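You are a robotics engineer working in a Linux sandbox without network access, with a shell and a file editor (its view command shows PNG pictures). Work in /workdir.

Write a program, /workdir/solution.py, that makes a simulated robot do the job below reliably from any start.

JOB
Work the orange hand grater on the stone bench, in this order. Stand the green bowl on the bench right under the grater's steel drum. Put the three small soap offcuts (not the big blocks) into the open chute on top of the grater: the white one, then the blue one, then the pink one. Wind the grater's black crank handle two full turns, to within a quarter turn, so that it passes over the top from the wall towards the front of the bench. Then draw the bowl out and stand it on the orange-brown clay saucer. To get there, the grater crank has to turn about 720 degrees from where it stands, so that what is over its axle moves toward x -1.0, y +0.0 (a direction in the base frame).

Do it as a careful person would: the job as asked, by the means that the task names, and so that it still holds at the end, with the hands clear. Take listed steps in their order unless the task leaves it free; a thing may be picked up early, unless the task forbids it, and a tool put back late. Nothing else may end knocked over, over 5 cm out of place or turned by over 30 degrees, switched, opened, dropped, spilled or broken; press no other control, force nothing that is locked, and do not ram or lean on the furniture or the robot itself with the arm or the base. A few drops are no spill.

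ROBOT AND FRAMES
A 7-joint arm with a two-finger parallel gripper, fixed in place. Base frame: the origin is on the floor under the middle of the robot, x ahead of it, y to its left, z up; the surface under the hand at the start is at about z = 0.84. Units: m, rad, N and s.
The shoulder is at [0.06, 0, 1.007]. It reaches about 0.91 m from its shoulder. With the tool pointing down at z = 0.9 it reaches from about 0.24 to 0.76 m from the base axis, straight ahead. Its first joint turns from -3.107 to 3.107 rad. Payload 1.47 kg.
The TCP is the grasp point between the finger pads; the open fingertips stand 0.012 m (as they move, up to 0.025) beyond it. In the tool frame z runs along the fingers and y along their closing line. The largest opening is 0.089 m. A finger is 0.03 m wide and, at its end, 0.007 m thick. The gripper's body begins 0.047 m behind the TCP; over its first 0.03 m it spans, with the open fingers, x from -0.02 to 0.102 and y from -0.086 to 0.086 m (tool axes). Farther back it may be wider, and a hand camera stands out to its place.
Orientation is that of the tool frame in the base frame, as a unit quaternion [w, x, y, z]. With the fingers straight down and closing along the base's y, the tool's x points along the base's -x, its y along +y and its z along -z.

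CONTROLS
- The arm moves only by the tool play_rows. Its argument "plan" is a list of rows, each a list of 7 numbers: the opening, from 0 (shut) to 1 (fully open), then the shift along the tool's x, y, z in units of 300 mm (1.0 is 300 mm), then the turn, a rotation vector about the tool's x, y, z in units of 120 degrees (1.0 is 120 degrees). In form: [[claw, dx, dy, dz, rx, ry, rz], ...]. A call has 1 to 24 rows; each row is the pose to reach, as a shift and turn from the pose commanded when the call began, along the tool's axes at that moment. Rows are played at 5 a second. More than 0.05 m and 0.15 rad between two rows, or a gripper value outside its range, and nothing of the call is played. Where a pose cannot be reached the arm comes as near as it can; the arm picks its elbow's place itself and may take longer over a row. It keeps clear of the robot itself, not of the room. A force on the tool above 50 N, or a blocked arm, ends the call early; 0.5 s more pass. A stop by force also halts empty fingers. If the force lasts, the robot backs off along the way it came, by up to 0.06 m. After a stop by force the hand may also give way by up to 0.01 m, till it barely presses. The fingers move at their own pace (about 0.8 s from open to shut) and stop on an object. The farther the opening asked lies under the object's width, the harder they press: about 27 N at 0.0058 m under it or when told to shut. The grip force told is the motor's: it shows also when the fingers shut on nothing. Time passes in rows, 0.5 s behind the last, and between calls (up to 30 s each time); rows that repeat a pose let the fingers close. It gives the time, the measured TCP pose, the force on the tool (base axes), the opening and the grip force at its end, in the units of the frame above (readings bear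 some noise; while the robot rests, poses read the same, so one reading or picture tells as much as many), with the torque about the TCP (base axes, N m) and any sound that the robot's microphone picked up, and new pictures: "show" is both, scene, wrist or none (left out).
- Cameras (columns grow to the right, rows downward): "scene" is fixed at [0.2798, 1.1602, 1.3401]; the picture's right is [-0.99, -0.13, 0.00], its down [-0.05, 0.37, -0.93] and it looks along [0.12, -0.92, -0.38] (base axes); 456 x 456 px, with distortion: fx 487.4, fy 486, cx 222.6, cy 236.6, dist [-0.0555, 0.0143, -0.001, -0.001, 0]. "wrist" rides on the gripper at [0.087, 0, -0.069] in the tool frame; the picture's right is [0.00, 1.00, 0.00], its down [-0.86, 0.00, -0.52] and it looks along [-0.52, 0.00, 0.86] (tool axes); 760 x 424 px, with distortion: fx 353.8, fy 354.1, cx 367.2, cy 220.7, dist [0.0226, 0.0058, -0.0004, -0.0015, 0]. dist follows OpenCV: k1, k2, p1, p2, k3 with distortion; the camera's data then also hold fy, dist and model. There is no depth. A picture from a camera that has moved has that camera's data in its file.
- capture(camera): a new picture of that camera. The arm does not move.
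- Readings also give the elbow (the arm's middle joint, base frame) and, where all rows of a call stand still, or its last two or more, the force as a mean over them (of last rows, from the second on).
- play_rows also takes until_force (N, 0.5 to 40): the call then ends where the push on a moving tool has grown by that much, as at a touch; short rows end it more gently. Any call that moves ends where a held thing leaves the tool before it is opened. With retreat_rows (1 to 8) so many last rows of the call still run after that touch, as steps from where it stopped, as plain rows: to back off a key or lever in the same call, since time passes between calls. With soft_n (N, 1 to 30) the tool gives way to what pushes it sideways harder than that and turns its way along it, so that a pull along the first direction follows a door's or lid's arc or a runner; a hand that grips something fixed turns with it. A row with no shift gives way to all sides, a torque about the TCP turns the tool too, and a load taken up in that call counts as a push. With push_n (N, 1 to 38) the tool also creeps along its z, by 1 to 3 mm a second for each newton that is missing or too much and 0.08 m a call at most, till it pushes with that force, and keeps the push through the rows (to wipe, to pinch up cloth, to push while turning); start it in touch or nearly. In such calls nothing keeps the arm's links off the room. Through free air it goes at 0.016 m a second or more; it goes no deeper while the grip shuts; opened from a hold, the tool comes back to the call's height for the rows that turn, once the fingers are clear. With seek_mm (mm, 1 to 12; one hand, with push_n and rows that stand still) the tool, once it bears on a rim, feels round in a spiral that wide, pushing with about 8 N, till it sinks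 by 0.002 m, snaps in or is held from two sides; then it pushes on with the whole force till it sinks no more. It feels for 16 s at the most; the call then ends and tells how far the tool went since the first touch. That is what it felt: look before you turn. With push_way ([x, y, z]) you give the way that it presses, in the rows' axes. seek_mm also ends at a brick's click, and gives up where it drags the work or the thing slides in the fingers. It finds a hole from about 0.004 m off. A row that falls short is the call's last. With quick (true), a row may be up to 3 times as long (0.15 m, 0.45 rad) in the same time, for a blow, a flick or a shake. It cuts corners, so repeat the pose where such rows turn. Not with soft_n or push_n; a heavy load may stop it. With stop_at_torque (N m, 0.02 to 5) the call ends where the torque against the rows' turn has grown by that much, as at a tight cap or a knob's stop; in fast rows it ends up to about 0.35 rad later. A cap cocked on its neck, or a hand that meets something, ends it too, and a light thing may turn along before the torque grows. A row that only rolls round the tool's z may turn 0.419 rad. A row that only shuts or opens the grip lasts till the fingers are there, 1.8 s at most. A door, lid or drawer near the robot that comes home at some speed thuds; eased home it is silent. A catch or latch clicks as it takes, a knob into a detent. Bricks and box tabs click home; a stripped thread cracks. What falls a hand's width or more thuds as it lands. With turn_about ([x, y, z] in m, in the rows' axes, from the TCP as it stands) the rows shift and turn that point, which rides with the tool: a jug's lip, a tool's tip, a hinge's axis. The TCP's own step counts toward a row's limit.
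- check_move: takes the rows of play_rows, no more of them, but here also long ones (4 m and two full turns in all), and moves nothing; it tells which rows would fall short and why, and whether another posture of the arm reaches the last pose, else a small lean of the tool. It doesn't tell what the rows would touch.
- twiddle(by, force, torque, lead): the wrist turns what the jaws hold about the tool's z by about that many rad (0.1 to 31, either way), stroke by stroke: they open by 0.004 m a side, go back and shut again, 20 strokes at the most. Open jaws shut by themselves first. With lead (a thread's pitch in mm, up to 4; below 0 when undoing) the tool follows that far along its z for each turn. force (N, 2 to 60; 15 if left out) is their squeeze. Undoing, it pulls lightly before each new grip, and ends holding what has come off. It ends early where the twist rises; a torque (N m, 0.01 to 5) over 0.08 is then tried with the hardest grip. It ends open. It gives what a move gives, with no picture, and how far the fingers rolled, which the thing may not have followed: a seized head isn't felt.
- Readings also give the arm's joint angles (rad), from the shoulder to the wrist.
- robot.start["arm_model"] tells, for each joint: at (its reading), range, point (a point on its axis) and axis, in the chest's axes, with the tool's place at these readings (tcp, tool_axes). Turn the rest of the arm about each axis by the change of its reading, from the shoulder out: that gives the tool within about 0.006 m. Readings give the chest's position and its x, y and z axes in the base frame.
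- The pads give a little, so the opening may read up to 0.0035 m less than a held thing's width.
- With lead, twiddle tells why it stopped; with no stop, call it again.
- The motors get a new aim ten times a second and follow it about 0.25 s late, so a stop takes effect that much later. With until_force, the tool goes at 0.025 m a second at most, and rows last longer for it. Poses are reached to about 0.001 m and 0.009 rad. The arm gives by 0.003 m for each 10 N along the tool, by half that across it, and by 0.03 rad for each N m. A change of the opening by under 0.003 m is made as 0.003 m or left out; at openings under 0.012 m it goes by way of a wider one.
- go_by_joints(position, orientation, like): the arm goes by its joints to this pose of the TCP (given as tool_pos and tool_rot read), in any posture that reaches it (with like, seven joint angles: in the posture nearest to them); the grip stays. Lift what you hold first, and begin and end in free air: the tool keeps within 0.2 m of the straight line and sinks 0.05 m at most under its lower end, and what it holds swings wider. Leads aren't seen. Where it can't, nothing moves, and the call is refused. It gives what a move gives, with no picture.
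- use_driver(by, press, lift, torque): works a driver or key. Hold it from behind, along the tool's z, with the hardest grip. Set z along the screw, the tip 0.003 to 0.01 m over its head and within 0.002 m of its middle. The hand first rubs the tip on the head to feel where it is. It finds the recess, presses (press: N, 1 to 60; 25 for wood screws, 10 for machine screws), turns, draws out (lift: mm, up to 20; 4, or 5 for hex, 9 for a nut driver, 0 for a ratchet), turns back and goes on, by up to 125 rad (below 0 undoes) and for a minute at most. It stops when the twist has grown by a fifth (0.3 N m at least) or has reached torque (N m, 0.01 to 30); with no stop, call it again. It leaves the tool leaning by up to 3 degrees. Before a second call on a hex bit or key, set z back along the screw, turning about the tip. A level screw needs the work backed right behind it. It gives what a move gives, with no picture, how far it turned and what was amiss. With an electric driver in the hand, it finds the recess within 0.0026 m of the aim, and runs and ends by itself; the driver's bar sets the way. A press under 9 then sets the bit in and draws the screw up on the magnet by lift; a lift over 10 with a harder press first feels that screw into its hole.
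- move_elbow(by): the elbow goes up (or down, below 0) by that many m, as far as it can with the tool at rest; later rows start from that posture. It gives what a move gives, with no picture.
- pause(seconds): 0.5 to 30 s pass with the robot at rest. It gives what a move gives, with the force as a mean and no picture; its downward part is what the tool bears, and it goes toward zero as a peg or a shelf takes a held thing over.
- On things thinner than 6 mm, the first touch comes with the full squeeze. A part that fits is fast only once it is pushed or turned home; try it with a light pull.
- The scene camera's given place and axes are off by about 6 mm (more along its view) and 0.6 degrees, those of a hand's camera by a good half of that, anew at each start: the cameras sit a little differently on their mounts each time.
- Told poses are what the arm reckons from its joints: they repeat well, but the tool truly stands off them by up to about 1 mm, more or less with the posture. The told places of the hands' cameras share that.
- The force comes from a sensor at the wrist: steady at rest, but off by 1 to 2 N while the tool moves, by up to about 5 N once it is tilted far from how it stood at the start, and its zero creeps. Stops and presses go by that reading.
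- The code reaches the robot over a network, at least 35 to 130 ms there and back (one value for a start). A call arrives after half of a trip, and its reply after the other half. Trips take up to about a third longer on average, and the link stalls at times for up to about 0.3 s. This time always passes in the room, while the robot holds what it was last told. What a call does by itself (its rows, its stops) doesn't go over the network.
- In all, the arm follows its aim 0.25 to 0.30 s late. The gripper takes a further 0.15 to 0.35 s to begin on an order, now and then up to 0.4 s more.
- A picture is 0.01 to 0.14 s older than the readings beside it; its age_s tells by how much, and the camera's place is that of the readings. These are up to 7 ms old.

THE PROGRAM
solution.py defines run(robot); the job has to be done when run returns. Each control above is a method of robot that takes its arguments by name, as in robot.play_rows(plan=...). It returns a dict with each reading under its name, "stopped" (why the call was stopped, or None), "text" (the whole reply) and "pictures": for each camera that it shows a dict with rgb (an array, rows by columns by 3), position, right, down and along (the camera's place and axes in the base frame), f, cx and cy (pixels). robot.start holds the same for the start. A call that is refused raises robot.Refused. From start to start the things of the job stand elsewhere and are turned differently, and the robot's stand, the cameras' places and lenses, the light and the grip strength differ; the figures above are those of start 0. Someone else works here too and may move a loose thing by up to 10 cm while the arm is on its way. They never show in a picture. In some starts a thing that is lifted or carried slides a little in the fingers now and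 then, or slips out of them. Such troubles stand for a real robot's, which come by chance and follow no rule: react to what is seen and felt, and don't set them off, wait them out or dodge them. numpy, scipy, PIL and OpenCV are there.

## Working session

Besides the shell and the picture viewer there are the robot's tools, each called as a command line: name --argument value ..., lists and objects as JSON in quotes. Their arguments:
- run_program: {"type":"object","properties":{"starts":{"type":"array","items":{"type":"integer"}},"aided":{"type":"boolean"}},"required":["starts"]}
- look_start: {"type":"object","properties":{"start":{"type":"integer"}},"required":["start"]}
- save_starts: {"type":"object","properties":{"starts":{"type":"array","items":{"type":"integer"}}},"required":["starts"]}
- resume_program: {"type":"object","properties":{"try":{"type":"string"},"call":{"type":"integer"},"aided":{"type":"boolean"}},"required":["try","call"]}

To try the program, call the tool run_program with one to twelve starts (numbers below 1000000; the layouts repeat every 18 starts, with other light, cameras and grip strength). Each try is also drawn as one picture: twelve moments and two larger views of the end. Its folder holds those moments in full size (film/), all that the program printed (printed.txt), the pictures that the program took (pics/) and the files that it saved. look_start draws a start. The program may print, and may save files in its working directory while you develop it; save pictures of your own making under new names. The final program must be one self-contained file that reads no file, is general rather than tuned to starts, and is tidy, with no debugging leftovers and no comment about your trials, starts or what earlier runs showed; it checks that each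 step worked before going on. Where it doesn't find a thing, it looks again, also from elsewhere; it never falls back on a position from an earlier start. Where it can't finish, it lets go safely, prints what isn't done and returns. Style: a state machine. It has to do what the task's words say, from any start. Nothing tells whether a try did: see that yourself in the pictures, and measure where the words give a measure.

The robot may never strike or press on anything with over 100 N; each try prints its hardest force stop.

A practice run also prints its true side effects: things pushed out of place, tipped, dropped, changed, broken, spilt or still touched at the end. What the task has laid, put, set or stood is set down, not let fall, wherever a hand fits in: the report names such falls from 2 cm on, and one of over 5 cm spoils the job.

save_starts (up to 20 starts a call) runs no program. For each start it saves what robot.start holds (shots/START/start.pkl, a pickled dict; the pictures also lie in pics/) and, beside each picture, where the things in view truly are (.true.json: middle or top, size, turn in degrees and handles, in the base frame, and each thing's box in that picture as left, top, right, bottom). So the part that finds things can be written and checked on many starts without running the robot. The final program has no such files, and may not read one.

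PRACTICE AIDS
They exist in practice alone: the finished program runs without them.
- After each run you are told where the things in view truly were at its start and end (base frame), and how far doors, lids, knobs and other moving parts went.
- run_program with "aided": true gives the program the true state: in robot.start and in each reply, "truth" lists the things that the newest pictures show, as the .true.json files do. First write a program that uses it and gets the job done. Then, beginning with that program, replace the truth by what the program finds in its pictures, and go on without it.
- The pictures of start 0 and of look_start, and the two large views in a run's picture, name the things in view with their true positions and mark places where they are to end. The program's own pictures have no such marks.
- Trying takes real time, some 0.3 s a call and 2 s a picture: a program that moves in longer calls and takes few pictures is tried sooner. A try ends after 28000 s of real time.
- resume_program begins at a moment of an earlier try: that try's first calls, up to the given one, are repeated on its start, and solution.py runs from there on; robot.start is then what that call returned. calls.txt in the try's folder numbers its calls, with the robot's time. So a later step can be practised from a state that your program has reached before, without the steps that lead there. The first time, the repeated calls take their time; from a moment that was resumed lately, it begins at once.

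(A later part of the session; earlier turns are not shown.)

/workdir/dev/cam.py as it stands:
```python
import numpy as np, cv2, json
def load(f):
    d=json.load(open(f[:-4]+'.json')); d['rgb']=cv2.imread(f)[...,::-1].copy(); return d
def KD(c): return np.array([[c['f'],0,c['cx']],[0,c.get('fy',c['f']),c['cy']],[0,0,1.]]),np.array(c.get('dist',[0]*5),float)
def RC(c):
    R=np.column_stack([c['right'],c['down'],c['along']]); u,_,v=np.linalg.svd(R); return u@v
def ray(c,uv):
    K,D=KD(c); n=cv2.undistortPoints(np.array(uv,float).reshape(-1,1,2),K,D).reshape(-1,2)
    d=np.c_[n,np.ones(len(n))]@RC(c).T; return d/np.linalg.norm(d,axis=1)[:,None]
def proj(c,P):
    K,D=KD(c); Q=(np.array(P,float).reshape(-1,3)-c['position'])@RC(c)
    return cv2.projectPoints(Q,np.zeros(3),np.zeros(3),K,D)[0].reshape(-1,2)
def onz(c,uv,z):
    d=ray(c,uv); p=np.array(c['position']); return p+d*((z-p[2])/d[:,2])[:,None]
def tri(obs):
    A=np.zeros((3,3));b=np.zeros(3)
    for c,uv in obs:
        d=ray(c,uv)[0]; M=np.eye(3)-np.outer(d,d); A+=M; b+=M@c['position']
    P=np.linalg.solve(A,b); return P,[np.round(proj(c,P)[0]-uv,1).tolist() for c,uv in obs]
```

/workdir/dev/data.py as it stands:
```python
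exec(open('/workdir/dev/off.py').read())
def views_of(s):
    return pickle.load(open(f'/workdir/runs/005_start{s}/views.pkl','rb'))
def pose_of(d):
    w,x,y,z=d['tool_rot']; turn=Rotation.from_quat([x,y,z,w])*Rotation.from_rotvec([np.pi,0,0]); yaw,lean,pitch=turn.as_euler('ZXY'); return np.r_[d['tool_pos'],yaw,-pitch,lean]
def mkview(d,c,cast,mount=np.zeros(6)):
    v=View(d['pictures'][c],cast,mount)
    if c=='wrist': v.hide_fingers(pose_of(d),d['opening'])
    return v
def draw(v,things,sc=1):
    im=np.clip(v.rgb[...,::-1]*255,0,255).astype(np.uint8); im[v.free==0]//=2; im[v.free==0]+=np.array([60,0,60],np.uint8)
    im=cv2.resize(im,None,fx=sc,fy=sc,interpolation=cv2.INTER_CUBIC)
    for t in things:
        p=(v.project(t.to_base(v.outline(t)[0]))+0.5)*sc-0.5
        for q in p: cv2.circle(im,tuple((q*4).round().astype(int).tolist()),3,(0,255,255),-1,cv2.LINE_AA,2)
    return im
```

```bash
cd /workdir && cat src/6_job.py dev/tail.py dev/build.sh dev/lg.sh dev/ed.py
```

```text
# ---------------------------------------------------------------------------- the job

class Job:
    """The state machine. Each state does one step, checks it and returns the next state; after
    a trouble the hand gets clear and the same state runs again."""

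    MOST_RUNS = 20
    STROKE = rad(36)
    CHUTE_PITCHES = (10, 15, 20, 25, 30, 37)

    def __init__(self, robot):
        self.robot = robot
        self.hands = Hands(robot)
        self.arm, self.room, self.eyes = self.hands.arm, self.hands.room, self.hands.eyes
        self.in_chute = []
        self.crank_goal = None
        self.to_do = ["the bowl under the drum", *(f"the {name} into the chute" for name in OFFCUTS),
                      "two turns of the crank", "the bowl onto the saucer"]

    def run(self):
        state, troubled, runs = self.find_grater, False, Counter()
        while state:
            runs[state] += 1
            if runs[state] > self.MOST_RUNS:
                state = None if state == self.give_up else self.give_up
                continue
            try:
                if troubled:
                    self.hands.get_clear()
                state, troubled = state(), False
            except (Trouble, self.robot.Refused) as trouble:
                print(f"{state.__name__}: {trouble}")
                troubled = True
        print("Not done: " + "; ".join(self.to_do) if self.to_do else "The job is done.")

    def tick(self, step):
        if step in self.to_do:
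            self.to_do.remove(step)

    def find_grater(self):
        shoulder = self.arm.kinematics.shoulder
        self.room.grater = None
        scene = self.eyes.scene_view()
        guess = spot_grater([scene, self.eyes.hand_view()], shoulder)
        for azimuth in (self.arm.kinematics.azimuth(guess.origin), *rad([0, -45, -90, 45, 90])):
            target = np.r_[shoulder[:2], BENCH_Z + CHUTE_TOP] + 0.64 * heading(azimuth)
            self.arm.take_posture(*self.room.rest(azimuth))
            self.arm.move(viewing_pose(target, 0.4, azimuth, rad(35)))
            views = [self.eyes.hand_view()]
            for evidence in (views + [scene], views):
                grater, _ = measure_grater(views, spot_grater(evidence, shoulder))
                if grater.score > 0.6:
                    self.room.grater = grater
                    return self.inspect_grater
        raise Trouble("the grater can't be seen")

    def inspect_grater(self):
        views = [self.hands.look_from(0, 0, CHUTE_TOP, *sight)
                 for sight in ((0.38, 0, 38), (0.27, 50, 22), (0.23, 0, 8), (0.27, -40, 25))]
        views = [view for view in views if view]
        if len(views) < 2:
            raise Trouble("the chute can't be seen from enough sides")
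        grater, mount = measure_grater(views, self.room.grater)
        if grater.score < 0.45:
            raise Trouble("the chute's outline doesn't fit")
        self.room.grater, self.eyes.mount = grater, mount
        self.read_crank(views)
        self.crank_goal = self.room.crank_angle + 4 * np.pi
        for view in views:
            self.eyes.scan(view, KINDS)
        return self.survey

    def survey(self):
        self.hands.survey(["bowl", "saucer", *OFFCUTS], least=3)
        return self.make_room

    def make_room(self):
        """Moves offcuts that lie where the bowl goes, or that it would shut in."""
        bowl = Thing(self.room.spot(), 0.0, KINDS["bowl"][1])
        for name in OFFCUTS[len(self.in_chute):]:
            if self.hands.locate(name).distance_to(bowl.origin) < 0.105 or \
                    not self.hands.choose_grasp(name, self.chute_grasps(name), [bowl], ["bowl"]):
                self.shift_offcut(name)
        return self.place_bowl

    def shift_offcut(self, name):
        try:
            self.hands.pick(name, lambda bar: bar_grasps(bar, self.room.grater, 0.02, False))
        except OutOfReach:
            if self.hands.locate("bowl").distance_to(self.room.things[name].origin) > 0.2:
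                raise
            self.pick_bowl()
            self.hands.put_aside()
            raise
        self.hands.put_aside()

    def pick_bowl(self):
        self.hands.pick("bowl", lambda bowl: rim_grasps(self.room.grater))

    def bowl_is_placed(self, tolerance):
        bowl = self.hands.sight("bowl") or self.hands.locate("bowl")
        return bowl.distance_to(self.room.spot()) < tolerance

    def place_bowl(self):
        if self.hands.locate("bowl").distance_to(self.room.spot()) > 0.008:
            self.pick_bowl()
            visit = self.hands.visit_for(self.room.spot())
            if visit is None:
                raise Trouble("there is no room for the bowl under the drum")
            self.hands.travel(visit.door[-1])
            self.hands.set_down(visit)
            if not self.bowl_is_placed(0.01):
                raise Trouble("the bowl isn't right under the drum")
        self.tick("the bowl under the drum")
        return self.feed if len(self.in_chute) < len(OFFCUTS) else self.check_bowl

    def chute_grasps(self, name):
        """The last offcut is held high, so that the fingers stay above its neighbours."""
        depth = 0.016 if name == OFFCUTS[-1] else 0.02
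        return lambda bar: bar_grasps(bar, self.room.grater, depth, True)

    def next_offcut(self):
        """Its name and its side: the first two go against the chute's side walls, to leave room
        for the last one between them."""
        return OFFCUTS[len(self.in_chute)], (1, -1, 0)[len(self.in_chute)]

    def feed(self):
        name, side = self.next_offcut()
        if name not in self.room.things and self.look_in_chute(name) is not None:
            return self.settle
        try:
            self.hands.pick(name, self.chute_grasps(name))
        except OutOfReach:
            return self.make_room
        self.drop_in_chute(0.017 * side)
        return self.settle

    def look_in_chute(self, name):
        for sight in ((0.19, 0, 0), (0.2, 0, 12), (0.24, 20, 20)):
            if view := self.hands.look_from(0, 0, DRUM_TOP, *sight):
                if (v := place_in_chute(view, self.room.grater, name)) is not None:
                    return v
        return None

    def settle(self):
        """Sees that the offcut lies in the chute, and pushes it to its side."""
        name, side = self.next_offcut()
        for margin in (0.007, 0.004, 0.012):
            v = self.look_in_chute(name)
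            if v is None:
                self.hands.note_lost(name)
                return self.feed
            if not side or self.push_to_wall(KINDS[name][1], side, side * v - margin):
                break
        self.hands.on_bench = [kind for kind in self.hands.on_bench if kind != name]
        self.in_chute.append(KINDS[name][1])
        self.tick(f"the {name} into the chute")
        return self.feed if len(self.in_chute) < len(OFFCUTS) else self.check_bowl

    def drop_in_chute(self, v):
        """Lays the held offcut on the drum and lifts the hand out."""
        hands, grater, grasp = self.hands, self.room.grater, self.hands.grasp

        def pose_at(v, h, pitch):
            return self.room.unwound(
                pose_with(grasp.foot(), grater.to_base((0, v, h)), grater.yaw, pitch))

        # The way in leads from a side, so that an offcut that slips misses the bowl.
        flank = np.copysign(0.13, grater.to_local(self.arm.pose[:3])[1])
        over = CHUTE_TOP + 0.027
        obstacles = self.room.obstacles()
        for side, pitch in itertools.product((flank, -flank), rad(self.CHUTE_PITCHES)):
            gate, above = pose_at(side, over, pitch), pose_at(v, over, pitch)
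            gap, _, joints = hands.plan(gate, obstacles, grasp.width)
            way = between(gate, [above, pose_at(0.05, over, pitch), pose_at(-0.05, over, pitch)])
            if min(gap, self.room.hand_room(way, grasp.width, obstacles),
                   self.room.arm_room(joints, way, obstacles)[0]) > 0.008:
                break
        else:
            raise Trouble("the chute is out of reach")
        hands.travel(gate)
        self.arm.go(above, step=0.02)
        hands.check_hold()

        # The offcut goes in tilted, near end first. Between two others it can come down only
        # until the fingers' corners are just over these.
        if len(self.in_chute) < 2:
            floor, leeway = DRUM_TOP - 0.004, 0.012 + OFFCUT_LENGTH / 2 * np.sin(pitch)
        else:
            corner = axes(above) @ (grasp.point - grasp.foot())
            floor = DRUM_TOP + max(shape.height for shape in self.in_chute) + 0.001 - corner[2]
            leeway = 0.004
        for shift in (0, 0.003, -0.003):
            self.arm.go(pose_at(v + shift, over - 0.006, pitch), step=0.004,
                        until_force=hands.TOUCH)
            short = hands.lower(pose_at(v + shift, floor, pitch))
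            hands.check_hold()
            if short < leeway:
                break
            self.arm.go(pose_at(v + shift, over - 0.006, pitch))
        else:
            self.arm.go(above)
            raise Trouble(f"the {hands.name} doesn't go into the chute")
        hands.let_go(grasp.width + 0.006)
        self.arm.go(raised(self.arm.pose, over + 0.005 - floor - short), step=0.01)

    def push_to_wall(self, shape, side, middle):
        """Slides the offcut along the drum with one finger, while the other passes outside the
        wall; tells whether the finger was stopped one offcut's width from that wall."""
        hands, grater = self.hands, self.room.grater

        def pad_at(v, h):
            corner = (-FINGER_HALF_WIDTH, side * FULL_OPENING / 2, fingertip(FULL_OPENING))
            return self.room.unwound(
                pose_with(corner, grater.to_base((-0.008, side * v, h)), grater.yaw, pitch))

        start = max(-0.006 if self.in_chute else -0.026, middle - OFFCUT_WIDTH / 2)
        end = CHUTE_INNER[1] - OFFCUT_WIDTH
        low = DRUM_TOP + shape.height - 0.011
        for pitch in rad(self.CHUTE_PITCHES[2:]):
            if hands.reach(pad_at(start, CHUTE_TOP + 0.012)):
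                break
        else:
            raise Trouble("the chute is out of reach")
        home = False
        if hands.lower(pad_at(start, low)) < 0.004:
            touched = self.arm.move(pad_at(end + 0.005, low), step=0.0015, until_force=hands.TOUCH)
            home = touched and np.linalg.norm((self.arm.pose - pad_at(end, low))[:2]) < 0.004
            self.arm.go(shifted(self.arm.pose, -side * 0.003 * heading(grater.yaw + np.pi / 2)))
        self.arm.go(raised(self.arm.pose, 0.04), step=0.015)
        return home

    def check_bowl(self):
        """Before winding: the bowl still stands under the drum."""
        self.hands.rest()
        self.hands.look_from(SPOUT_U, 0, 0.03, 0.42, 0, 27)
        return self.wind if self.bowl_is_placed(0.012) else self.place_bowl

    def read_crank(self, views):
        angle = measure_crank([view for view in views if view], self.room) if any(views) else None
        if angle is None:
            raise Trouble("the crank's handle can't be seen")
        self.room.crank_angle += wrap(angle - self.room.crank_angle)

    def look_at_crank(self):
        self.read_crank([self.hands.look_from(0, -0.1, AXLE_H, *sight)
                         for sight in ((0.32, 0, 12), (0.33, 10, 32))])

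    def crank_pose(self, angle, v, lean):
        """The hand leans away from the hub, with its closing line across the handle."""
        return self.room.unwound(pose_with((0, 0, 0.004), self.room.on_handle(angle, v),
                                           self.room.grater.yaw - np.pi / 2, rad(-20), lean))

    def off_crank(self, pose):
        """Where the fingers are clear of the handle, straight away from its axis."""
        along = heading(self.room.grater.yaw + np.pi / 2)
        way = -np.cross(along, np.cross(axes(pose)[:, 2], along))
        return shifted(pose, 0.055 * way / np.linalg.norm(way))

    def plan_stroke(self, angle, turn, joints):
        """The poses of one stroke, in which the hand turns along with the crank."""
        obstacles = self.room.obstacles(["handle"])
        strokes = []
        for v, lean in itertools.product((-0.115, -0.125), (17, 8, 26)):
            poses = [self.crank_pose(angle + step, v, rad(lean) + step)
                     for step in np.linspace(0, turn, 7)]
            room = min(self.room.hand_room(poses, HANDLE_WIDTH + 0.012, obstacles),
                       self.room.arm_room(joints, between(self.arm.pose, poses), obstacles)[0])
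            strokes.append((min(room, 0.012) - 1e-4 * abs(lean - 17), poses))
        room, poses = max(strokes, key=lambda stroke: stroke[0])
        if room < 0:
            raise Trouble("there is no room for the hand at the crank")
        return poses

    def wind(self):
        """Turns the crank stroke by stroke, letting the handle go between them."""
        self.hands.rest()
        self.look_at_crank()
        if abs(self.crank_goal - self.room.crank_angle) < rad(12):
            self.tick("two turns of the crank")
            return self.serve
        self.hands.set_opening(HANDLE_WIDTH + 0.024)
        self.hands.travel(self.off_crank(self.crank_pose(self.room.crank_angle, -0.115, rad(17))))
        angles = np.linspace(self.room.crank_angle, self.crank_goal, 1 + int(np.ceil(
            abs(self.crank_goal - self.room.crank_angle) / self.STROKE - 0.1)))
        for count, (angle, following) in enumerate(zip(angles, angles[1:])):
            poses = self.plan_stroke(angle, following - angle, self.arm.joints)
            if count:
                self.arm.go(poses[0], turn=0.1, pivot=np.array([0, 0, 0.004]), loaded=True)
            else:
                self.arm.go(poses[0], step=0.005, until_force=8)
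            self.arm.grip(0.0)
            if abs(self.arm.width - HANDLE_WIDTH) > 0.005:
                raise Trouble("the fingers missed the crank's handle")
            self.arm.go(*poses[1:], loaded=True, until_force=40)
            self.room.crank_angle = following
            self.arm.grip(HANDLE_WIDTH + 0.012)
        self.arm.go(self.off_crank(self.arm.pose), step=0.015)
        return self.wind

    def serve(self):
        hands = self.hands
        hands.locate("saucer")
        self.pick_bowl()
        for _ in range(4):
            saucer = self.room.things["saucer"]
            visit = hands.visit_for(saucer.to_base((0, 0, SAUCER_FLOOR)), without=["saucer"])
            if visit is None:
                raise Trouble("there is no room for the bowl on the saucer")
            hands.travel(raised(visit.door[-1], 0.005))
            shift = self.find_saucer_with_bowl_in_hand().origin - saucer.origin
            if np.linalg.norm(shift) < 0.012:
                break
        else:
            raise Trouble("the saucer doesn't stay in its place")
        hands.travel(shifted(visit.door[-1], shift))
        hands.set_down(Visit(visit.grasp, shifted(visit.pose, shift),
                             [shifted(pose, shift) for pose in visit.door]))
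        return self.check_saucer

    def find_saucer_with_bowl_in_hand(self):
        """Where the bowl hides the saucer, it is carried a little to each side in turn."""
        pose = self.arm.pose
        for shift in (np.zeros(3), *(0.1 * heading(pose[3] + rad(way)) for way in (180, 90, -90, 0))):
            if shift.any() and not self.hands.reach(shifted(pose, shift)):
                continue
            foot = self.arm.pose[:3] + axes(self.arm.pose) @ self.hands.grasp.foot()
            if saucer := self.eyes.find_saucer(self.eyes.hand_view(), foot):
                return saucer
        del self.room.things["saucer"]
        raise Trouble("the saucer isn't where it was seen")

    def check_saucer(self):
        bowl = self.hands.sight("bowl") or self.hands.locate("bowl")
        saucer = self.eyes.find_saucer(self.eyes.hand_view(), bowl.origin)
        if saucer is None or saucer.distance_to(bowl.origin) > 0.012:
            return self.serve
        self.tick("the bowl onto the saucer")
        return self.withdraw

    def withdraw(self):
        self.hands.travel(self.room.rest()[0])
        return None

    def give_up(self):
        """Leaves nothing in the hand."""
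        self.hands.get_clear()
        return None


def run(robot):
    Job(robot).run()


# ---- dev logging (not part of the final program)
import time as _time
_log = open('log.txt', 'w')
def L(*a):
    print(*a, file=_log, flush=True)
np.set_printoptions(precision=3, suppress=True, linewidth=200)
_J = {}
def _loc(p):
    g = _J['job'].room.grater
    if g is None: return np.round(p, 3)
    return np.r_[g.to_local(p[:3]), np.degrees([p[3] - g.yaw, p[4], p[5]]).round()] if len(p) == 6 else g.to_local(p)
def _truth(r):
    out = {}
    for t in r.get('truth', []) or []:
        n = t['name']
        if n == 'soap offcut': n = {0.016: 'white', 0.019: 'blue', 0.022: 'pink'}.get(round(min(t['size']), 3), 'x') + ' offcut'
        n = {'grating bowl': 'bowl', 'drip dish': 'saucer'}.get(n, n)
        out[n] = t
    return out
class Spy:
    def __init__(self, robot):
        self.r = robot; self.Refused = robot.Refused; self.start = robot.start; self.n = 0; self.truth = _truth(robot.start); self.fresh = {}
    def __getattr__(self, name):
        f = getattr(self.r, name)
        def call(**k):
            r = f(**k); self.n += 1
            if name == 'capture':
                self.fresh = _truth(r); self.truth.update(self.fresh)
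                L(f'#{self.n} capture', k['camera'], ' '.join(f"{n.split()[0]}{_loc(np.array(t['centre']))}t{t.get('tilt')}" for n, t in self.fresh.items() if n in KINDS), 'crank', self.fresh.get('grater crank', {}).get('now'))
            elif name != 'play_rows': L(f'#{self.n}', name, k, np.array(r.get('joint angles')), r['stopped'])
            return r
        return call
_play = Arm.play
def play(self, poses, loaded=False, **o):
    st = _play(self, poses, loaded, **o); r = self.reading
    L(f"#{self.robot.n} t{r['t']:.0f} n{len(poses)} {_loc(self.measured(poses[-1][3]))} w{r['opening']:.4f} F{np.array(r['ft_force']).round(1)} q{np.array(r['joint angles']).round(2)}", o.get('until_force', ''), (st or '')[:70], r['text'][r['text'].find('sound'):][:80].split('\n')[0] if 'sound' in r['text'] else '')
    if not st and (np.linalg.norm(np.array(r['tool_pos']) - poses[-1][:3]) > 0.008 or np.abs(self.measured(poses[-1][3])[3:] - poses[-1][3:]).max() > 0.05): L('   SHORT want', _loc(poses[-1]), r['text'][:420].replace('\n', ' | '))
    return st
Arm.play = play
_find = Eyes.find
def find(self, view, name, *a, **k):
    t = _find(self, view, name, *a, **k); tr = self.robot.fresh.get(name)
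    if t and (name in OFFCUTS or name in ('bowl', 'saucer')):
        L('   see', name, _loc(t.origin), f'yaw {np.degrees(wrap(2*(t.yaw-self.room.grater.yaw))/2):.0f} s{t.score:.2f} h{t.shape.height}', '' if not tr else f"err {1000*t.distance_to(np.array(tr['centre'])):.1f}")
    return t
Eyes.find = find
def _wrap(cls, name):
    f = getattr(cls, name)
    def g(self, *a, **k):
        L('==', name, *[x for x in a if isinstance(x, (str, float, int))]); t = _time.time()
        try: r = f(self, *a, **k)
        except Exception as e:
            L('!!', name, repr(e)); raise
        if isinstance(r, Visit): L('   visit', _loc(r.pose), 'open', round(r.grasp.opening, 3), 'door', _loc(r.door[-1])[:3], f'{_time.time()-t:.1f}s')
        if isinstance(r, Thing): L('   ->', _loc(r.origin), round(r.score, 2))
        if name in ('look_in_chute', 'push_to_wall'): L('   v', r)
        if name == 'inspect_grater': L('   mount', *self.eyes.mount.round(5)); L('   graterat', *self.room.grater.origin.round(4), round(self.room.grater.yaw, 4))
        if name in ('read_crank',): L('   crank', np.degrees(self.room.crank_angle).round(1))
        if name in ('inspect_grater', 'find_grater') and 'grater bowl spot' in self.robot.truth:
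            sp = self.robot.truth['grater bowl spot']; L('   grater err', 1000 * (self.room.grater.to_local(sp['top']) - (SPOUT_U, 0, 0)), np.degrees(wrap(self.room.grater.yaw - rad(sp['yaw'] - 90))).round(2), self.room.grater.score)
        return r
    g.__name__ = name; setattr(cls, name, g)
for _n in list(vars(Job)):
    if _n not in ('run', 'tick', 'crank_pose', 'off_crank', 'next_offcut', 'chute_grasps', 'plan_stroke') and not _n.startswith('_') and callable(vars(Job)[_n]): _wrap(Job, _n)
_wrap(Eyes, 'find_saucer')
for _n in ('rest', 'survey', 'choose', 'pick', 'set_down', 'put_aside', 'get_clear', 'travel'): _wrap(Hands, _n)
def run(robot):
    job = _J['job'] = Job(Spy(robot)); job.run()
#!/bin/bash
cd /workdir
if [ "$1" = final ]; then cat src/*.py > solution.py; else cat src/*.py dev/tail.py > solution.py; fi
python -c "import ast;ast.parse(open('solution.py').read())"
#!/bin/bash
# lg.sh run from to : compact log
sed -n "$2,$3p" /workdir/runs/$1/log.txt | sed 's/ q\[[^]]*\]//; s/  */ /g; s/stopped in row \([0-9]*\): /STOP\1 /; s/the force on the tool changed.*/touch/' | awk '/capture/{ if (ENVIRON["CAP"]) print; next} {print}' | cut -c1-${W:-170}
def sub(p,a,b):
    p='/workdir/'+p; s=open(p).read(); assert s.count(a)==1,(p,s.count(a),a); open(p,'w').write(s.replace(a,b))
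def between(p,a,b,new):
    """replace from the start of a up to (not including) b"""
    p='/workdir/'+p; s=open(p).read(); assert s.count(a)==1,(p,s.count(a),a); i=s.index(a); j=s.index(b,i) if b else len(s); open(p,'w').write(s[:i]+new+s[j:])
G,P,A,V,H,J=['src/'+n+'.py' for n in ('1_geometry','2_planning','3_arm','4_vision','5_hands','6_job')]; T='dev/tail.py'
```

```bash
cd /workdir && ls runs | tail -30; cat dev/t_serve.py dev/t_cover.py dev/off.py dev/runlib.py; grep -n "!!" runs/019_start53/log.txt | head -40
```

```text
010_start0
010_start1
010_start2
010_start3
011_start21
011_start3
012_start21
012_start3
013_start11
013_start2
013_start3
013_start4
013_start5
013_start9
014_start5
015_start5
016_start5
017_start5
018_start44
018_start45
018_start48
018_start49
018_start51
018_start53
019_start37
019_start42
019_start43
019_start46
019_start51
019_start53
exec(open('/workdir/dev/off.py').read())
class FakeArm: pass
def hands_for(s):
    d,K,R=layout(s)
    h=Hands.__new__(Hands); h.room=R; h.arm=FakeArm(); h.arm.kinematics=K
    pose,j=R.rest(); h.arm.pose=pose; h.arm.joints=K.follow(j,pose,20)[0]; h.arm.opening=FULL_OPENING; h.arm.width=FULL_OPENING
    h.name=h.shape=h.grasp=None
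    return h
def loc(R,p): return np.r_[R.grater.to_local(p[:3]),np.degrees([p[3]-R.grater.yaw,p[4],p[5]]).round()]
if __name__=='__main__':
  for s in range(18):
    h=hands_for(s); R=h.room
    for n in OFFCUTS: del R.things[n]
    out=[]
    for du,dv in ((0,0),(0.001,-0.003),(0.006,0),(0.01,0),(-0.006,0),(0.004,0.008),(0.004,-0.008)):
        R.things['bowl']=b=Thing(R.grater.to_base((SPOUT_U+du,dv,0)),0,KINDS['bowl'][1])
        v=h.choose(b.origin,b.shape,list(rim_grasps(R.grater)),R.obstacles(['bowl']))
        out.append(None if v is None else tuple(loc(R,v.pose)[[3,5]].astype(int).tolist()))
    print(s,out)
exec(open('/workdir/dev/t_serve.py').read().split("if __name__")[0])
for s in range(18):
    h=hands_for(s); R=h.room; out=[]
    bowl=Thing(R.spot(),0,KINDS['bowl'][1])
    for n in OFFCUTS:
        t=R.things[n]; t0=time.time()
        v=h.choose(t.origin,t.shape,list(bar_grasps(t,R.grater,0.016,True)),R.obstacles([n,'bowl'],[bowl])) if t.distance_to(bowl.origin)>0.105 else None
        if v: out.append(f"{n[:4]} direct {loc(R,v.pose)[3]:.0f}"); continue
        v=h.choose(t.origin,t.shape,list(bar_grasps(t,R.grater,0.02,False)),R.obstacles([n]))
        out.append(f"{n[:4]} STAGE {R.grater.to_local(t.origin)[:2]} "+(str(loc(R,v.pose)[3:5]) if v else 'NONE')+f' {time.time()-t0:.1f}s')
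    print(s,' | '.join(out))
import sys,pickle,glob,time; sys.path.insert(0,'/workdir/dev')
from truth import start_truth
for f in sorted(glob.glob('/workdir/src/*.py')): exec(compile(open(f).read(),f,'exec'))
np.set_printoptions(precision=3,suppress=True,linewidth=190)
def layout(s):
    d=pickle.load(open(f'/workdir/shots/{s}/start.pkl','rb')); T=start_truth(s); K=Kinematics(d); R=Room(K)
    R.grater=Place(T['G'][:3],T['G'][3])
    for n,k in (('bowl','grating bowl'),('saucer','drip dish'),('white offcut','white'),('blue offcut','blue'),('pink offcut','pink')):
        R.things[n]=Thing(np.r_[T[k]['centre'][:2],0.84],rad(T[k]['yaw']),KINDS[n][1])
    R.things['red cup']=Thing(R.grater.to_base((-0.31,-0.31,0)),0,CUP); R.things['blue cup']=Thing(R.grater.to_base((-0.29,-0.42,0)),0,CUP)
    return d,K,R
exec(open('/workdir/dev/data.py').read())
import re,json,os
from cam import load
def run_views(rd):
    """[(n, png, view, truth list)] for the wrist captures of a run"""
    pngs=sorted(glob.glob(f'{rd}/pics/*_wrist.png'),key=lambda f:int(os.path.basename(f).split('_')[0]))
    cast=colour_cast(load(pngs[0])['rgb']); w=0.089; k=0; out=[]; mount=np.zeros(6); state=''
    for line in open(f'{rd}/log.txt'):
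        m=re.search(r' w(0\.\d+) F',line)
        if m: w=float(m.group(1))
        if line.startswith('   mount'): mount=np.array(line.split()[1:],float)
        if line.startswith('== '): state=line.split()[1] if line.split()[1] in ('find_grater','inspect_grater','survey','make_room','place_bowl','feed','wind','serve','check_saucer','check_grater') else state
        if 'capture wrist' in line:
            k+=1
            if k>=len(pngs): break
            out.append((int(line.split()[0][1:]),pngs[k],w,mount,cast,state,line))
    return out
def view_of(rec):
    n,f,w,mount,cast,state,line=rec
    c=load(f); v=View(c,cast,mount)
    C=v.told_axes; y=C[:,0]; z=np.cos(CAMERA_TILT)*C[:,2]-np.sin(CAMERA_TILT)*C[:,1]; T=np.column_stack([np.cross(y,z),y,z])
    turn=Rotation.from_matrix(T)*Rotation.from_rotvec([np.pi,0,0]); yaw,lean,pitch=turn.as_euler('ZXY')
    v.pose=np.r_[v.told_place-T@CAMERA_PLACE,yaw,-pitch,lean]
    v.hide_fingers(v.pose,w); return v
72:!! pick Trouble('the arm fell short')
73:!! shift_offcut Trouble('the arm fell short')
74:!! make_room Trouble('the arm fell short')
100:!! pick Trouble('the arm fell short')
101:!! shift_offcut Trouble('the arm fell short')
102:!! make_room Trouble('the arm fell short')
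161:!! travel Trouble('the arm fell short')
162:!! pick Trouble('the arm fell short')
163:!! pick_bowl Trouble('the arm fell short')
164:!! place_bowl Trouble('the arm fell short')
185:!! travel Trouble('the arm fell short')
186:!! pick Trouble('the arm fell short')
187:!! pick_bowl Trouble('the arm fell short')
188:!! place_bowl Trouble('the arm fell short')
209:!! travel Trouble('the arm fell short')
210:!! pick Trouble('the arm fell short')
211:!! pick_bowl Trouble('the arm fell short')
212:!! place_bowl Trouble('the arm fell short')
233:!! travel Trouble('the arm fell short')
234:!! pick Trouble('the arm fell short')
235:!! pick_bowl Trouble('the arm fell short')
236:!! place_bowl Trouble('the arm fell short')
257:!! travel Trouble('the arm fell short')
258:!! pick Trouble('the arm fell short')
259:!! pick_bowl Trouble('the arm fell short')
260:!! place_bowl Trouble('the arm fell short')
281:!! travel Trouble('the arm fell short')
282:!! pick Trouble('the arm fell short')
283:!! pick_bowl Trouble('the arm fell short')
284:!! place_bowl Trouble('the arm fell short')
305:!! travel Trouble('the arm fell short')
306:!! pick Trouble('the arm fell short')
307:!! pick_bowl Trouble('the arm fell short')
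308:!! place_bowl Trouble('the arm fell short')
329:!! travel Trouble('the arm fell short')
330:!! pick Trouble('the arm fell short')
331:!! pick_bowl Trouble('the arm fell short')
332:!! place_bowl Trouble('the arm fell short')
353:!! travel Trouble('the arm fell short')
354:!! pick Trouble('the arm fell short')
```

```bash
cd /workdir && sed -n 50,190p runs/019_start53/log.txt | cut -c1-230
```

```text
== choose
== rest
#22 t44 n6 [-0.212 -0.049  0.421 14.    20.     0.   ] w0.0888 F[-0.1  0.3  0.9] q[-0.05 -0.63 -0.25  1.82 -0.23  1.6   0.22]   
#23 go_by_joints {'position': [0.3432525375899275, -0.16879323840779117, 1.26], 'orientation': [0.04611543049304678, 0.9494453565768983, -0.2615336025590604, 0.1674128330728764], 'like': [-0.5375864330190818, -0.6, 0.0, 1.83, 0.0,
== choose
== shift_offcut white offcut
== pick white offcut
== rest
#24 capture wrist bowl[-0.306 -0.067  0.03 ]t0 white[0.044 0.215 0.008]t0 blue[-0.209 -0.299  0.009]t0 pink[-0.146 -0.369  0.011]t0 saucer[-0.263  0.183  0.007]t0 crank -0.0
   see bowl [-0.306 -0.067  0.   ] yaw 49 s1.00 h0.0595 err 0.3
   see saucer [-0.26   0.181  0.   ] yaw 47 s1.00 h0.013 err 3.4
   see pink offcut [-0.148 -0.369  0.   ] yaw -8 s1.00 h0.022 err 1.8
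   see blue offcut [-0.211 -0.298  0.   ] yaw -58 s1.00 h0.019 err 2.6
== choose
   visit [  0.043   0.214   0.025 -92.      0.      0.   ] open 0.08 door [-0.017  0.214  0.065] 1.0s
#25 t51 n2 [-0.212 -0.048  0.42  15.    20.     0.   ] w0.0800 F[ 0.2 -0.1  0.5] q[-0.52 -0.6  -0.01  1.83 -0.    1.57  0.  ]   
== travel
#26 t56 n24 [  0.042   0.217   0.116 -91.      0.      0.   ] w0.0800 F[ 0.  -0.3  0.6] q[-0.5   0.83  0.5   0.92 -0.37  1.45  2.29]   
#27 capture wrist bowl[-0.306 -0.067  0.03 ]t0 white[0.044 0.215 0.008]t0 blue[-0.209 -0.299  0.009]t0 pink[-0.146 -0.369  0.011]t0 saucer[-0.263  0.183  0.007]t0 crank -0.0
   see white offcut [0.043 0.214 0.   ] yaw -21 s0.87 h0.016 err 1.3
#28 t58 n2 [  0.044   0.213   0.07  -93.      0.      0.   ] w0.0800 F[-0.6  0.2  0.8] q[-0.54  0.84  0.52  1.06 -0.4   1.33  2.35]   
#29 t61 n12 [  0.047   0.22    0.04  -93.     -1.      1.   ] w0.0800 F[ 0.  -0.1  0.4] q[-0.54  0.86  0.5   1.12 -0.4   1.23  2.36] 6.0 the arm fell short 
!! pick Trouble('the arm fell short')
!! shift_offcut Trouble('the arm fell short')
!! make_room Trouble('the arm fell short')
== get_clear
#30 t65 n17 [  0.044   0.214   0.105 -93.     -0.     -0.   ] w0.0800 F[-0.3  0.   0.4] q[-0.5   0.84  0.49  0.95 -0.36  1.43  2.32] 12.0 the arm fell short 
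== make_room
== choose
== rest
#31 t71 n24 [-0.214 -0.048  0.42  15.    20.     0.   ] w0.0800 F[0.  0.4 0.8] q[-0.54 -0.61  0.    1.84  0.    1.56 -0.  ]   
#32 t72 n1 [-0.212 -0.048  0.421 14.    20.    -0.   ] w0.0800 F[-0.5  0.4  0.6] q[-0.55 -0.6   0.01  1.82  0.    1.57  0.01]   
== choose
== shift_offcut white offcut
== pick white offcut
== rest
#33 capture wrist bowl[-0.306 -0.067  0.03 ]t0 white[0.044 0.215 0.008]t0 blue[-0.209 -0.299  0.009]t0 pink[-0.146 -0.369  0.011]t0 saucer[-0.263  0.183  0.007]t0 crank -0.0
   see bowl [-0.307 -0.067  0.   ] yaw 49 s1.00 h0.0595 err 0.5
   see saucer [-0.261  0.181  0.   ] yaw 45 s1.00 h0.013 err 3.3
   see pink offcut [-0.148 -0.369  0.   ] yaw -9 s1.00 h0.022 err 2.1
   see blue offcut [-0.212 -0.298  0.   ] yaw -58 s1.00 h0.019 err 3.0
== choose
   visit [  0.043   0.214   0.025 -93.      0.      0.   ] open 0.08 door [-0.017  0.214  0.065] 0.6s
== travel
#34 t80 n24 [  0.006   0.215   0.118 -93.     -0.     -0.   ] w0.0800 F[-0.5  0.1  0.6] q[-0.58  0.69  0.57  1.19 -0.36  1.36  2.38]   
#35 t81 n1 [  0.044   0.213   0.115 -93.     -0.      0.   ] w0.0800 F[-0.5 -0.1 -0.2] q[-0.52  0.84  0.53  0.93 -0.39  1.46  2.32]   
#36 capture wrist bowl[-0.306 -0.067  0.03 ]t0 white[0.044 0.215 0.008]t0 blue[-0.209 -0.299  0.009]t0 pink[-0.146 -0.369  0.011]t0 saucer[-0.263  0.183  0.007]t0 crank -0.0
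   see white offcut [0.043 0.215 0.   ] yaw -21 s0.83 h0.016 err 1.2
#37 t83 n2 [  0.043   0.215   0.07  -93.     -0.      0.   ] w0.0800 F[-0.1  0.   0.4] q[-0.55  0.85  0.55  1.05 -0.42  1.34  2.35]   
#38 t86 n12 [  0.046   0.22    0.041 -93.     -1.      1.   ] w0.0800 F[-0.6  0.   0.5] q[-0.56  0.86  0.53  1.12 -0.43  1.23  2.37] 6.0 the arm fell short 
!! pick Trouble('the arm fell short')
!! shift_offcut Trouble('the arm fell short')
!! make_room Trouble('the arm fell short')
== get_clear
#39 t90 n17 [  0.044   0.215   0.105 -93.     -0.      0.   ] w0.0800 F[-0.2  0.4  0.2] q[-0.51  0.84  0.52  0.96 -0.38  1.43  2.33] 12.0 the arm fell short 
== make_room
== choose
== rest
#40 t96 n24 [-0.213 -0.047  0.422 15.    20.     0.   ] w0.0800 F[-0.1  0.3  0.7] q[-0.57 -0.6   0.02  1.83  0.02  1.57 -0.01]   
#41 t97 n1 [-0.212 -0.048  0.421 15.    20.    -0.   ] w0.0800 F[-0.5  0.3  0.8] q[-0.57 -0.6   0.02  1.83  0.01  1.57 -0.01]   
== choose
== shift_offcut white offcut
== pick white offcut
== rest
#42 capture wrist bowl[-0.306 -0.067  0.03 ]t0 white[0.044 0.215 0.008]t0 blue[-0.209 -0.299  0.009]t0 pink[-0.146 -0.369  0.011]t0 saucer[-0.263  0.183  0.007]t0 crank -0.0
   see bowl [-0.306 -0.068  0.   ] yaw 49 s1.00 h0.0595 err 0.7
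   see saucer [-0.261  0.181  0.   ] yaw 46 s1.00 h0.013 err 3.3
   see pink offcut [-0.147 -0.369  0.   ] yaw -9 s1.00 h0.022 err 1.6
   see blue offcut [-0.211 -0.298  0.   ] yaw -58 s1.00 h0.019 err 2.7
== choose
   visit [ 0.043  0.215  0.025 87.     0.     0.   ] open 0.08 door [-0.017  0.215  0.065] 0.5s
== travel
#43 t105 n20 [ 0.044  0.214  0.117 87.     0.    -0.   ] w0.0800 F[-0.4  0.1  0.1] q[-0.31  0.79  0.11  0.93 -0.08  1.42 -0.94]   
#44 capture wrist bowl[-0.306 -0.067  0.03 ]t0 white[0.044 0.215 0.008]t0 blue[-0.209 -0.299  0.009]t0 pink[-0.146 -0.369  0.011]t0 saucer[-0.263  0.183  0.007]t0 crank -0.0
   see white offcut [0.043 0.214 0.   ] yaw -24 s0.95 h0.016 err 1.9
#45 t107 n2 [ 0.043  0.214  0.068 84.    -0.     0.   ] w0.0800 F[-0.5 -0.1  0.5] q[-0.31  0.79  0.1   1.06 -0.07  1.3  -0.89]   
#46 t110 n11 [ 0.042  0.215  0.025 83.    -0.    -0.   ] w0.0800 F[-0.3  0.1  0.6] q[-0.3   0.81  0.09  1.15 -0.08  1.18 -0.87] 6.0  
#47 t112 n2 [ 0.043  0.215  0.026 83.     0.    -0.   ] w0.0500 F[-1.3  0.5  3.7] q[-0.31  0.81  0.09  1.16 -0.08  1.18 -0.87]   
#48 t115 n8 [-0.017  0.214  0.065 84.     0.     0.   ] w0.0500 F[-0.3  0.  -0.3] q[-0.29  0.56  0.11  1.44 -0.06  1.14 -0.84]   
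== put_aside
== choose
   visit [-0.17   0.32   0.025 84.     0.     0.   ] open 0.08 door [-0.17  0.32  0.05] 0.1s
== travel
#49 t117 n8 [-0.169  0.319  0.051 84.     0.    -0.   ] w0.0500 F[ 0.  -0.4  0.4] q[-0.05  0.44  0.18  1.7  -0.09  1.01 -0.51]   
== set_down
#50 t118 n3 [-0.17   0.321  0.04  84.     0.    -0.   ] w0.0500 F[-0.1  0.2 -0.2] q[-0.05  0.45  0.18  1.71 -0.1   0.99 -0.5 ] 6.0  
#51 t121 n14 [-0.171  0.32   0.026 84.    -0.     0.   ] w0.0500 F[-0.5  0.1  0.9] q[-0.05  0.47  0.18  1.71 -0.1   0.97 -0.5 ] 3.0 stopped in row 10: the force on the tool changed by as much as was ask 
#52 t122 n2 [-0.171  0.32   0.026 84.    -0.     0.   ] w0.0800 F[-0.4  0.1  0.5] q[-0.05  0.47  0.18  1.71 -0.1   0.97 -0.5 ]   
#53 t124 n4 [-0.17   0.321  0.056 84.    -0.     0.   ] w0.0800 F[-0.5  0.1  0.2] q[-0.05  0.44  0.18  1.67 -0.09  1.04 -0.51]   
#54 t125 n2 [-0.17   0.32   0.114 84.    -0.     0.   ] w0.0800 F[-0.3  0.2 -0.2] q[-0.06  0.38  0.19  1.58 -0.07  1.18 -0.53]   
== choose
   visit [ -0.208  -0.301   0.027 -40.      0.      0.   ] open 0.069 door [-0.208 -0.301  0.052] 0.1s
== choose
   visit [-0.143 -0.369  0.03  -9.     0.     0.   ] open 0.058 door [-0.143 -0.369  0.055] 0.1s
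== place_bowl
== pick_bowl
== pick bowl
== rest
#55 t128 n13 [-0.215 -0.048  0.422 15.    20.    -0.   ] w0.0800 F[-0.3  0.3  0.7] q[-0.42 -0.61 -0.06  1.83 -0.06  1.57  0.06]   
#56 capture wrist bowl[-0.306 -0.067  0.03 ]t0 white[-0.171  0.321  0.008]t0 blue[-0.209 -0.299  0.009]t0 pink[-0.146 -0.369  0.011]t0 saucer[-0.263  0.183  0.007]t0 crank -0.0
   see bowl [-0.306 -0.067  0.   ] yaw 50 s1.00 h0.0595 err 0.3
   see saucer [-0.26   0.181  0.   ] yaw 46 s1.00 h0.013 err 3.4
   see pink offcut [-0.148 -0.369  0.   ] yaw -7 s0.99 h0.022 err 1.9
   see blue offcut [-0.211 -0.298  0.   ] yaw -58 s1.00 h0.019 err 2.6
   see white offcut [-0.17   0.319  0.   ] yaw -5 s0.82 h0.016 err 2.0
== choose
   visit [  -0.357   -0.017    0.064 -135.       0.      22.   ] open 0.027 door [-0.357 -0.017  0.089] 0.4s
#57 t133 n2 [-0.215 -0.048  0.421 15.    20.    -0.   ] w0.0272 F[-0.1  0.3  0.5] q[-0.42 -0.61 -0.06  1.83 -0.06  1.57  0.06]   
== travel
#58 t138 n20 [  -0.342   -0.005    0.21  -101.       5.      17.   ] w0.0272 F[-0.6  0.2  0.4] q[-0.35 -1.06  0.28  2.6  -0.04  1.43  2.37]   
#59 t140 n6 [  -0.376    0.006    0.155 -130.       1.      21.   ] w0.0272 F[-0.8  0.3  0.2] q[-0.23 -1.07  0.4   2.72 -0.02  1.42  3.06]  the arm fell short 
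!! travel Trouble('the arm fell short')
!! pick Trouble('the arm fell short')
!! pick_bowl Trouble('the arm fell short')
!! place_bowl Trouble('the arm fell short')
== get_clear
#60 t141 n17 [  -0.378    0.008    0.165 -131.       1.      21.   ] w0.0272 F[-1.   0.3  0.3] q[-0.23 -1.06  0.4   2.69 -0.02  1.45  3.05] 12.0 the arm fell short 
== place_bowl
== pick_bowl
== pick bowl
== rest
#61 t146 n20 [ -0.245  -0.037   0.368 -14.     16.      5.   ] w0.0272 F[-0.4  0.3  0.6] q[ 0.28 -0.78 -0.31  2.   -0.43  1.67  0.99]   
#62 t148 n5 [-0.212 -0.049  0.421 15.    20.    -0.   ] w0.0272 F[-0.1  0.6  0. ] q[ 0.43 -0.74 -0.43  1.79 -0.48  1.71  0.45]   
#63 go_by_joints {'position': [0.3432525375899275, -0.16879323840779117, 1.26], 'orientation': [0.04611543049304678, 0.9494453565768983, -0.2615336025590604, 0.1674128330728764], 'like': [-0.5375864330190818, -0.6, 0.0, 1.83, 0.0,
#64 capture wrist bowl[-0.306 -0.067  0.03 ]t0 white[-0.171  0.321  0.008]t0 blue[-0.209 -0.299  0.009]t0 pink[-0.146 -0.369  0.011]t0 saucer[-0.263  0.183  0.007]t0 crank -0.0
   see bowl [-0.306 -0.067  0.   ] yaw 53 s0.82 h0.0595 err 0.6
   see saucer [-0.26   0.181  0.   ] yaw 46 s1.00 h0.013 err 3.5
   see pink offcut [-0.147 -0.369  0.   ] yaw -9 s0.97 h0.022 err 1.3
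   see blue offcut [-0.211 -0.299  0.   ] yaw -57 s1.00 h0.019 err 2.7
   see white offcut [-0.17   0.319  0.   ] yaw -5 s0.80 h0.016 err 2.0
== choose
   visit [  -0.357   -0.017    0.064 -135.       0.      22.   ] open 0.027 door [-0.357 -0.017  0.089] 0.4s
== travel
#65 t157 n20 [  -0.342   -0.006    0.21  -100.       5.      17.   ] w0.0272 F[-0.3  0.1  0.6] q[-0.34 -1.06  0.26  2.6  -0.05  1.43  2.37]   
#66 t159 n6 [  -0.376    0.006    0.156 -131.       0.      21.   ] w0.0272 F[-0.9  0.3  0.1] q[-0.22 -1.06  0.39  2.72 -0.02  1.42  3.06]  the arm fell short 
!! travel Trouble('the arm fell short')
!! pick Trouble('the arm fell short')
!! pick_bowl Trouble('the arm fell short')
!! place_bowl Trouble('the arm fell short')
== get_clear
#67 t160 n16 [  -0.379    0.01     0.17  -130.       0.      21.   ] w0.0272 F[-0.7  0.4  0.2] q[-0.22 -1.06  0.39  2.68 -0.02  1.46  3.06] 12.0 the arm fell short 
```

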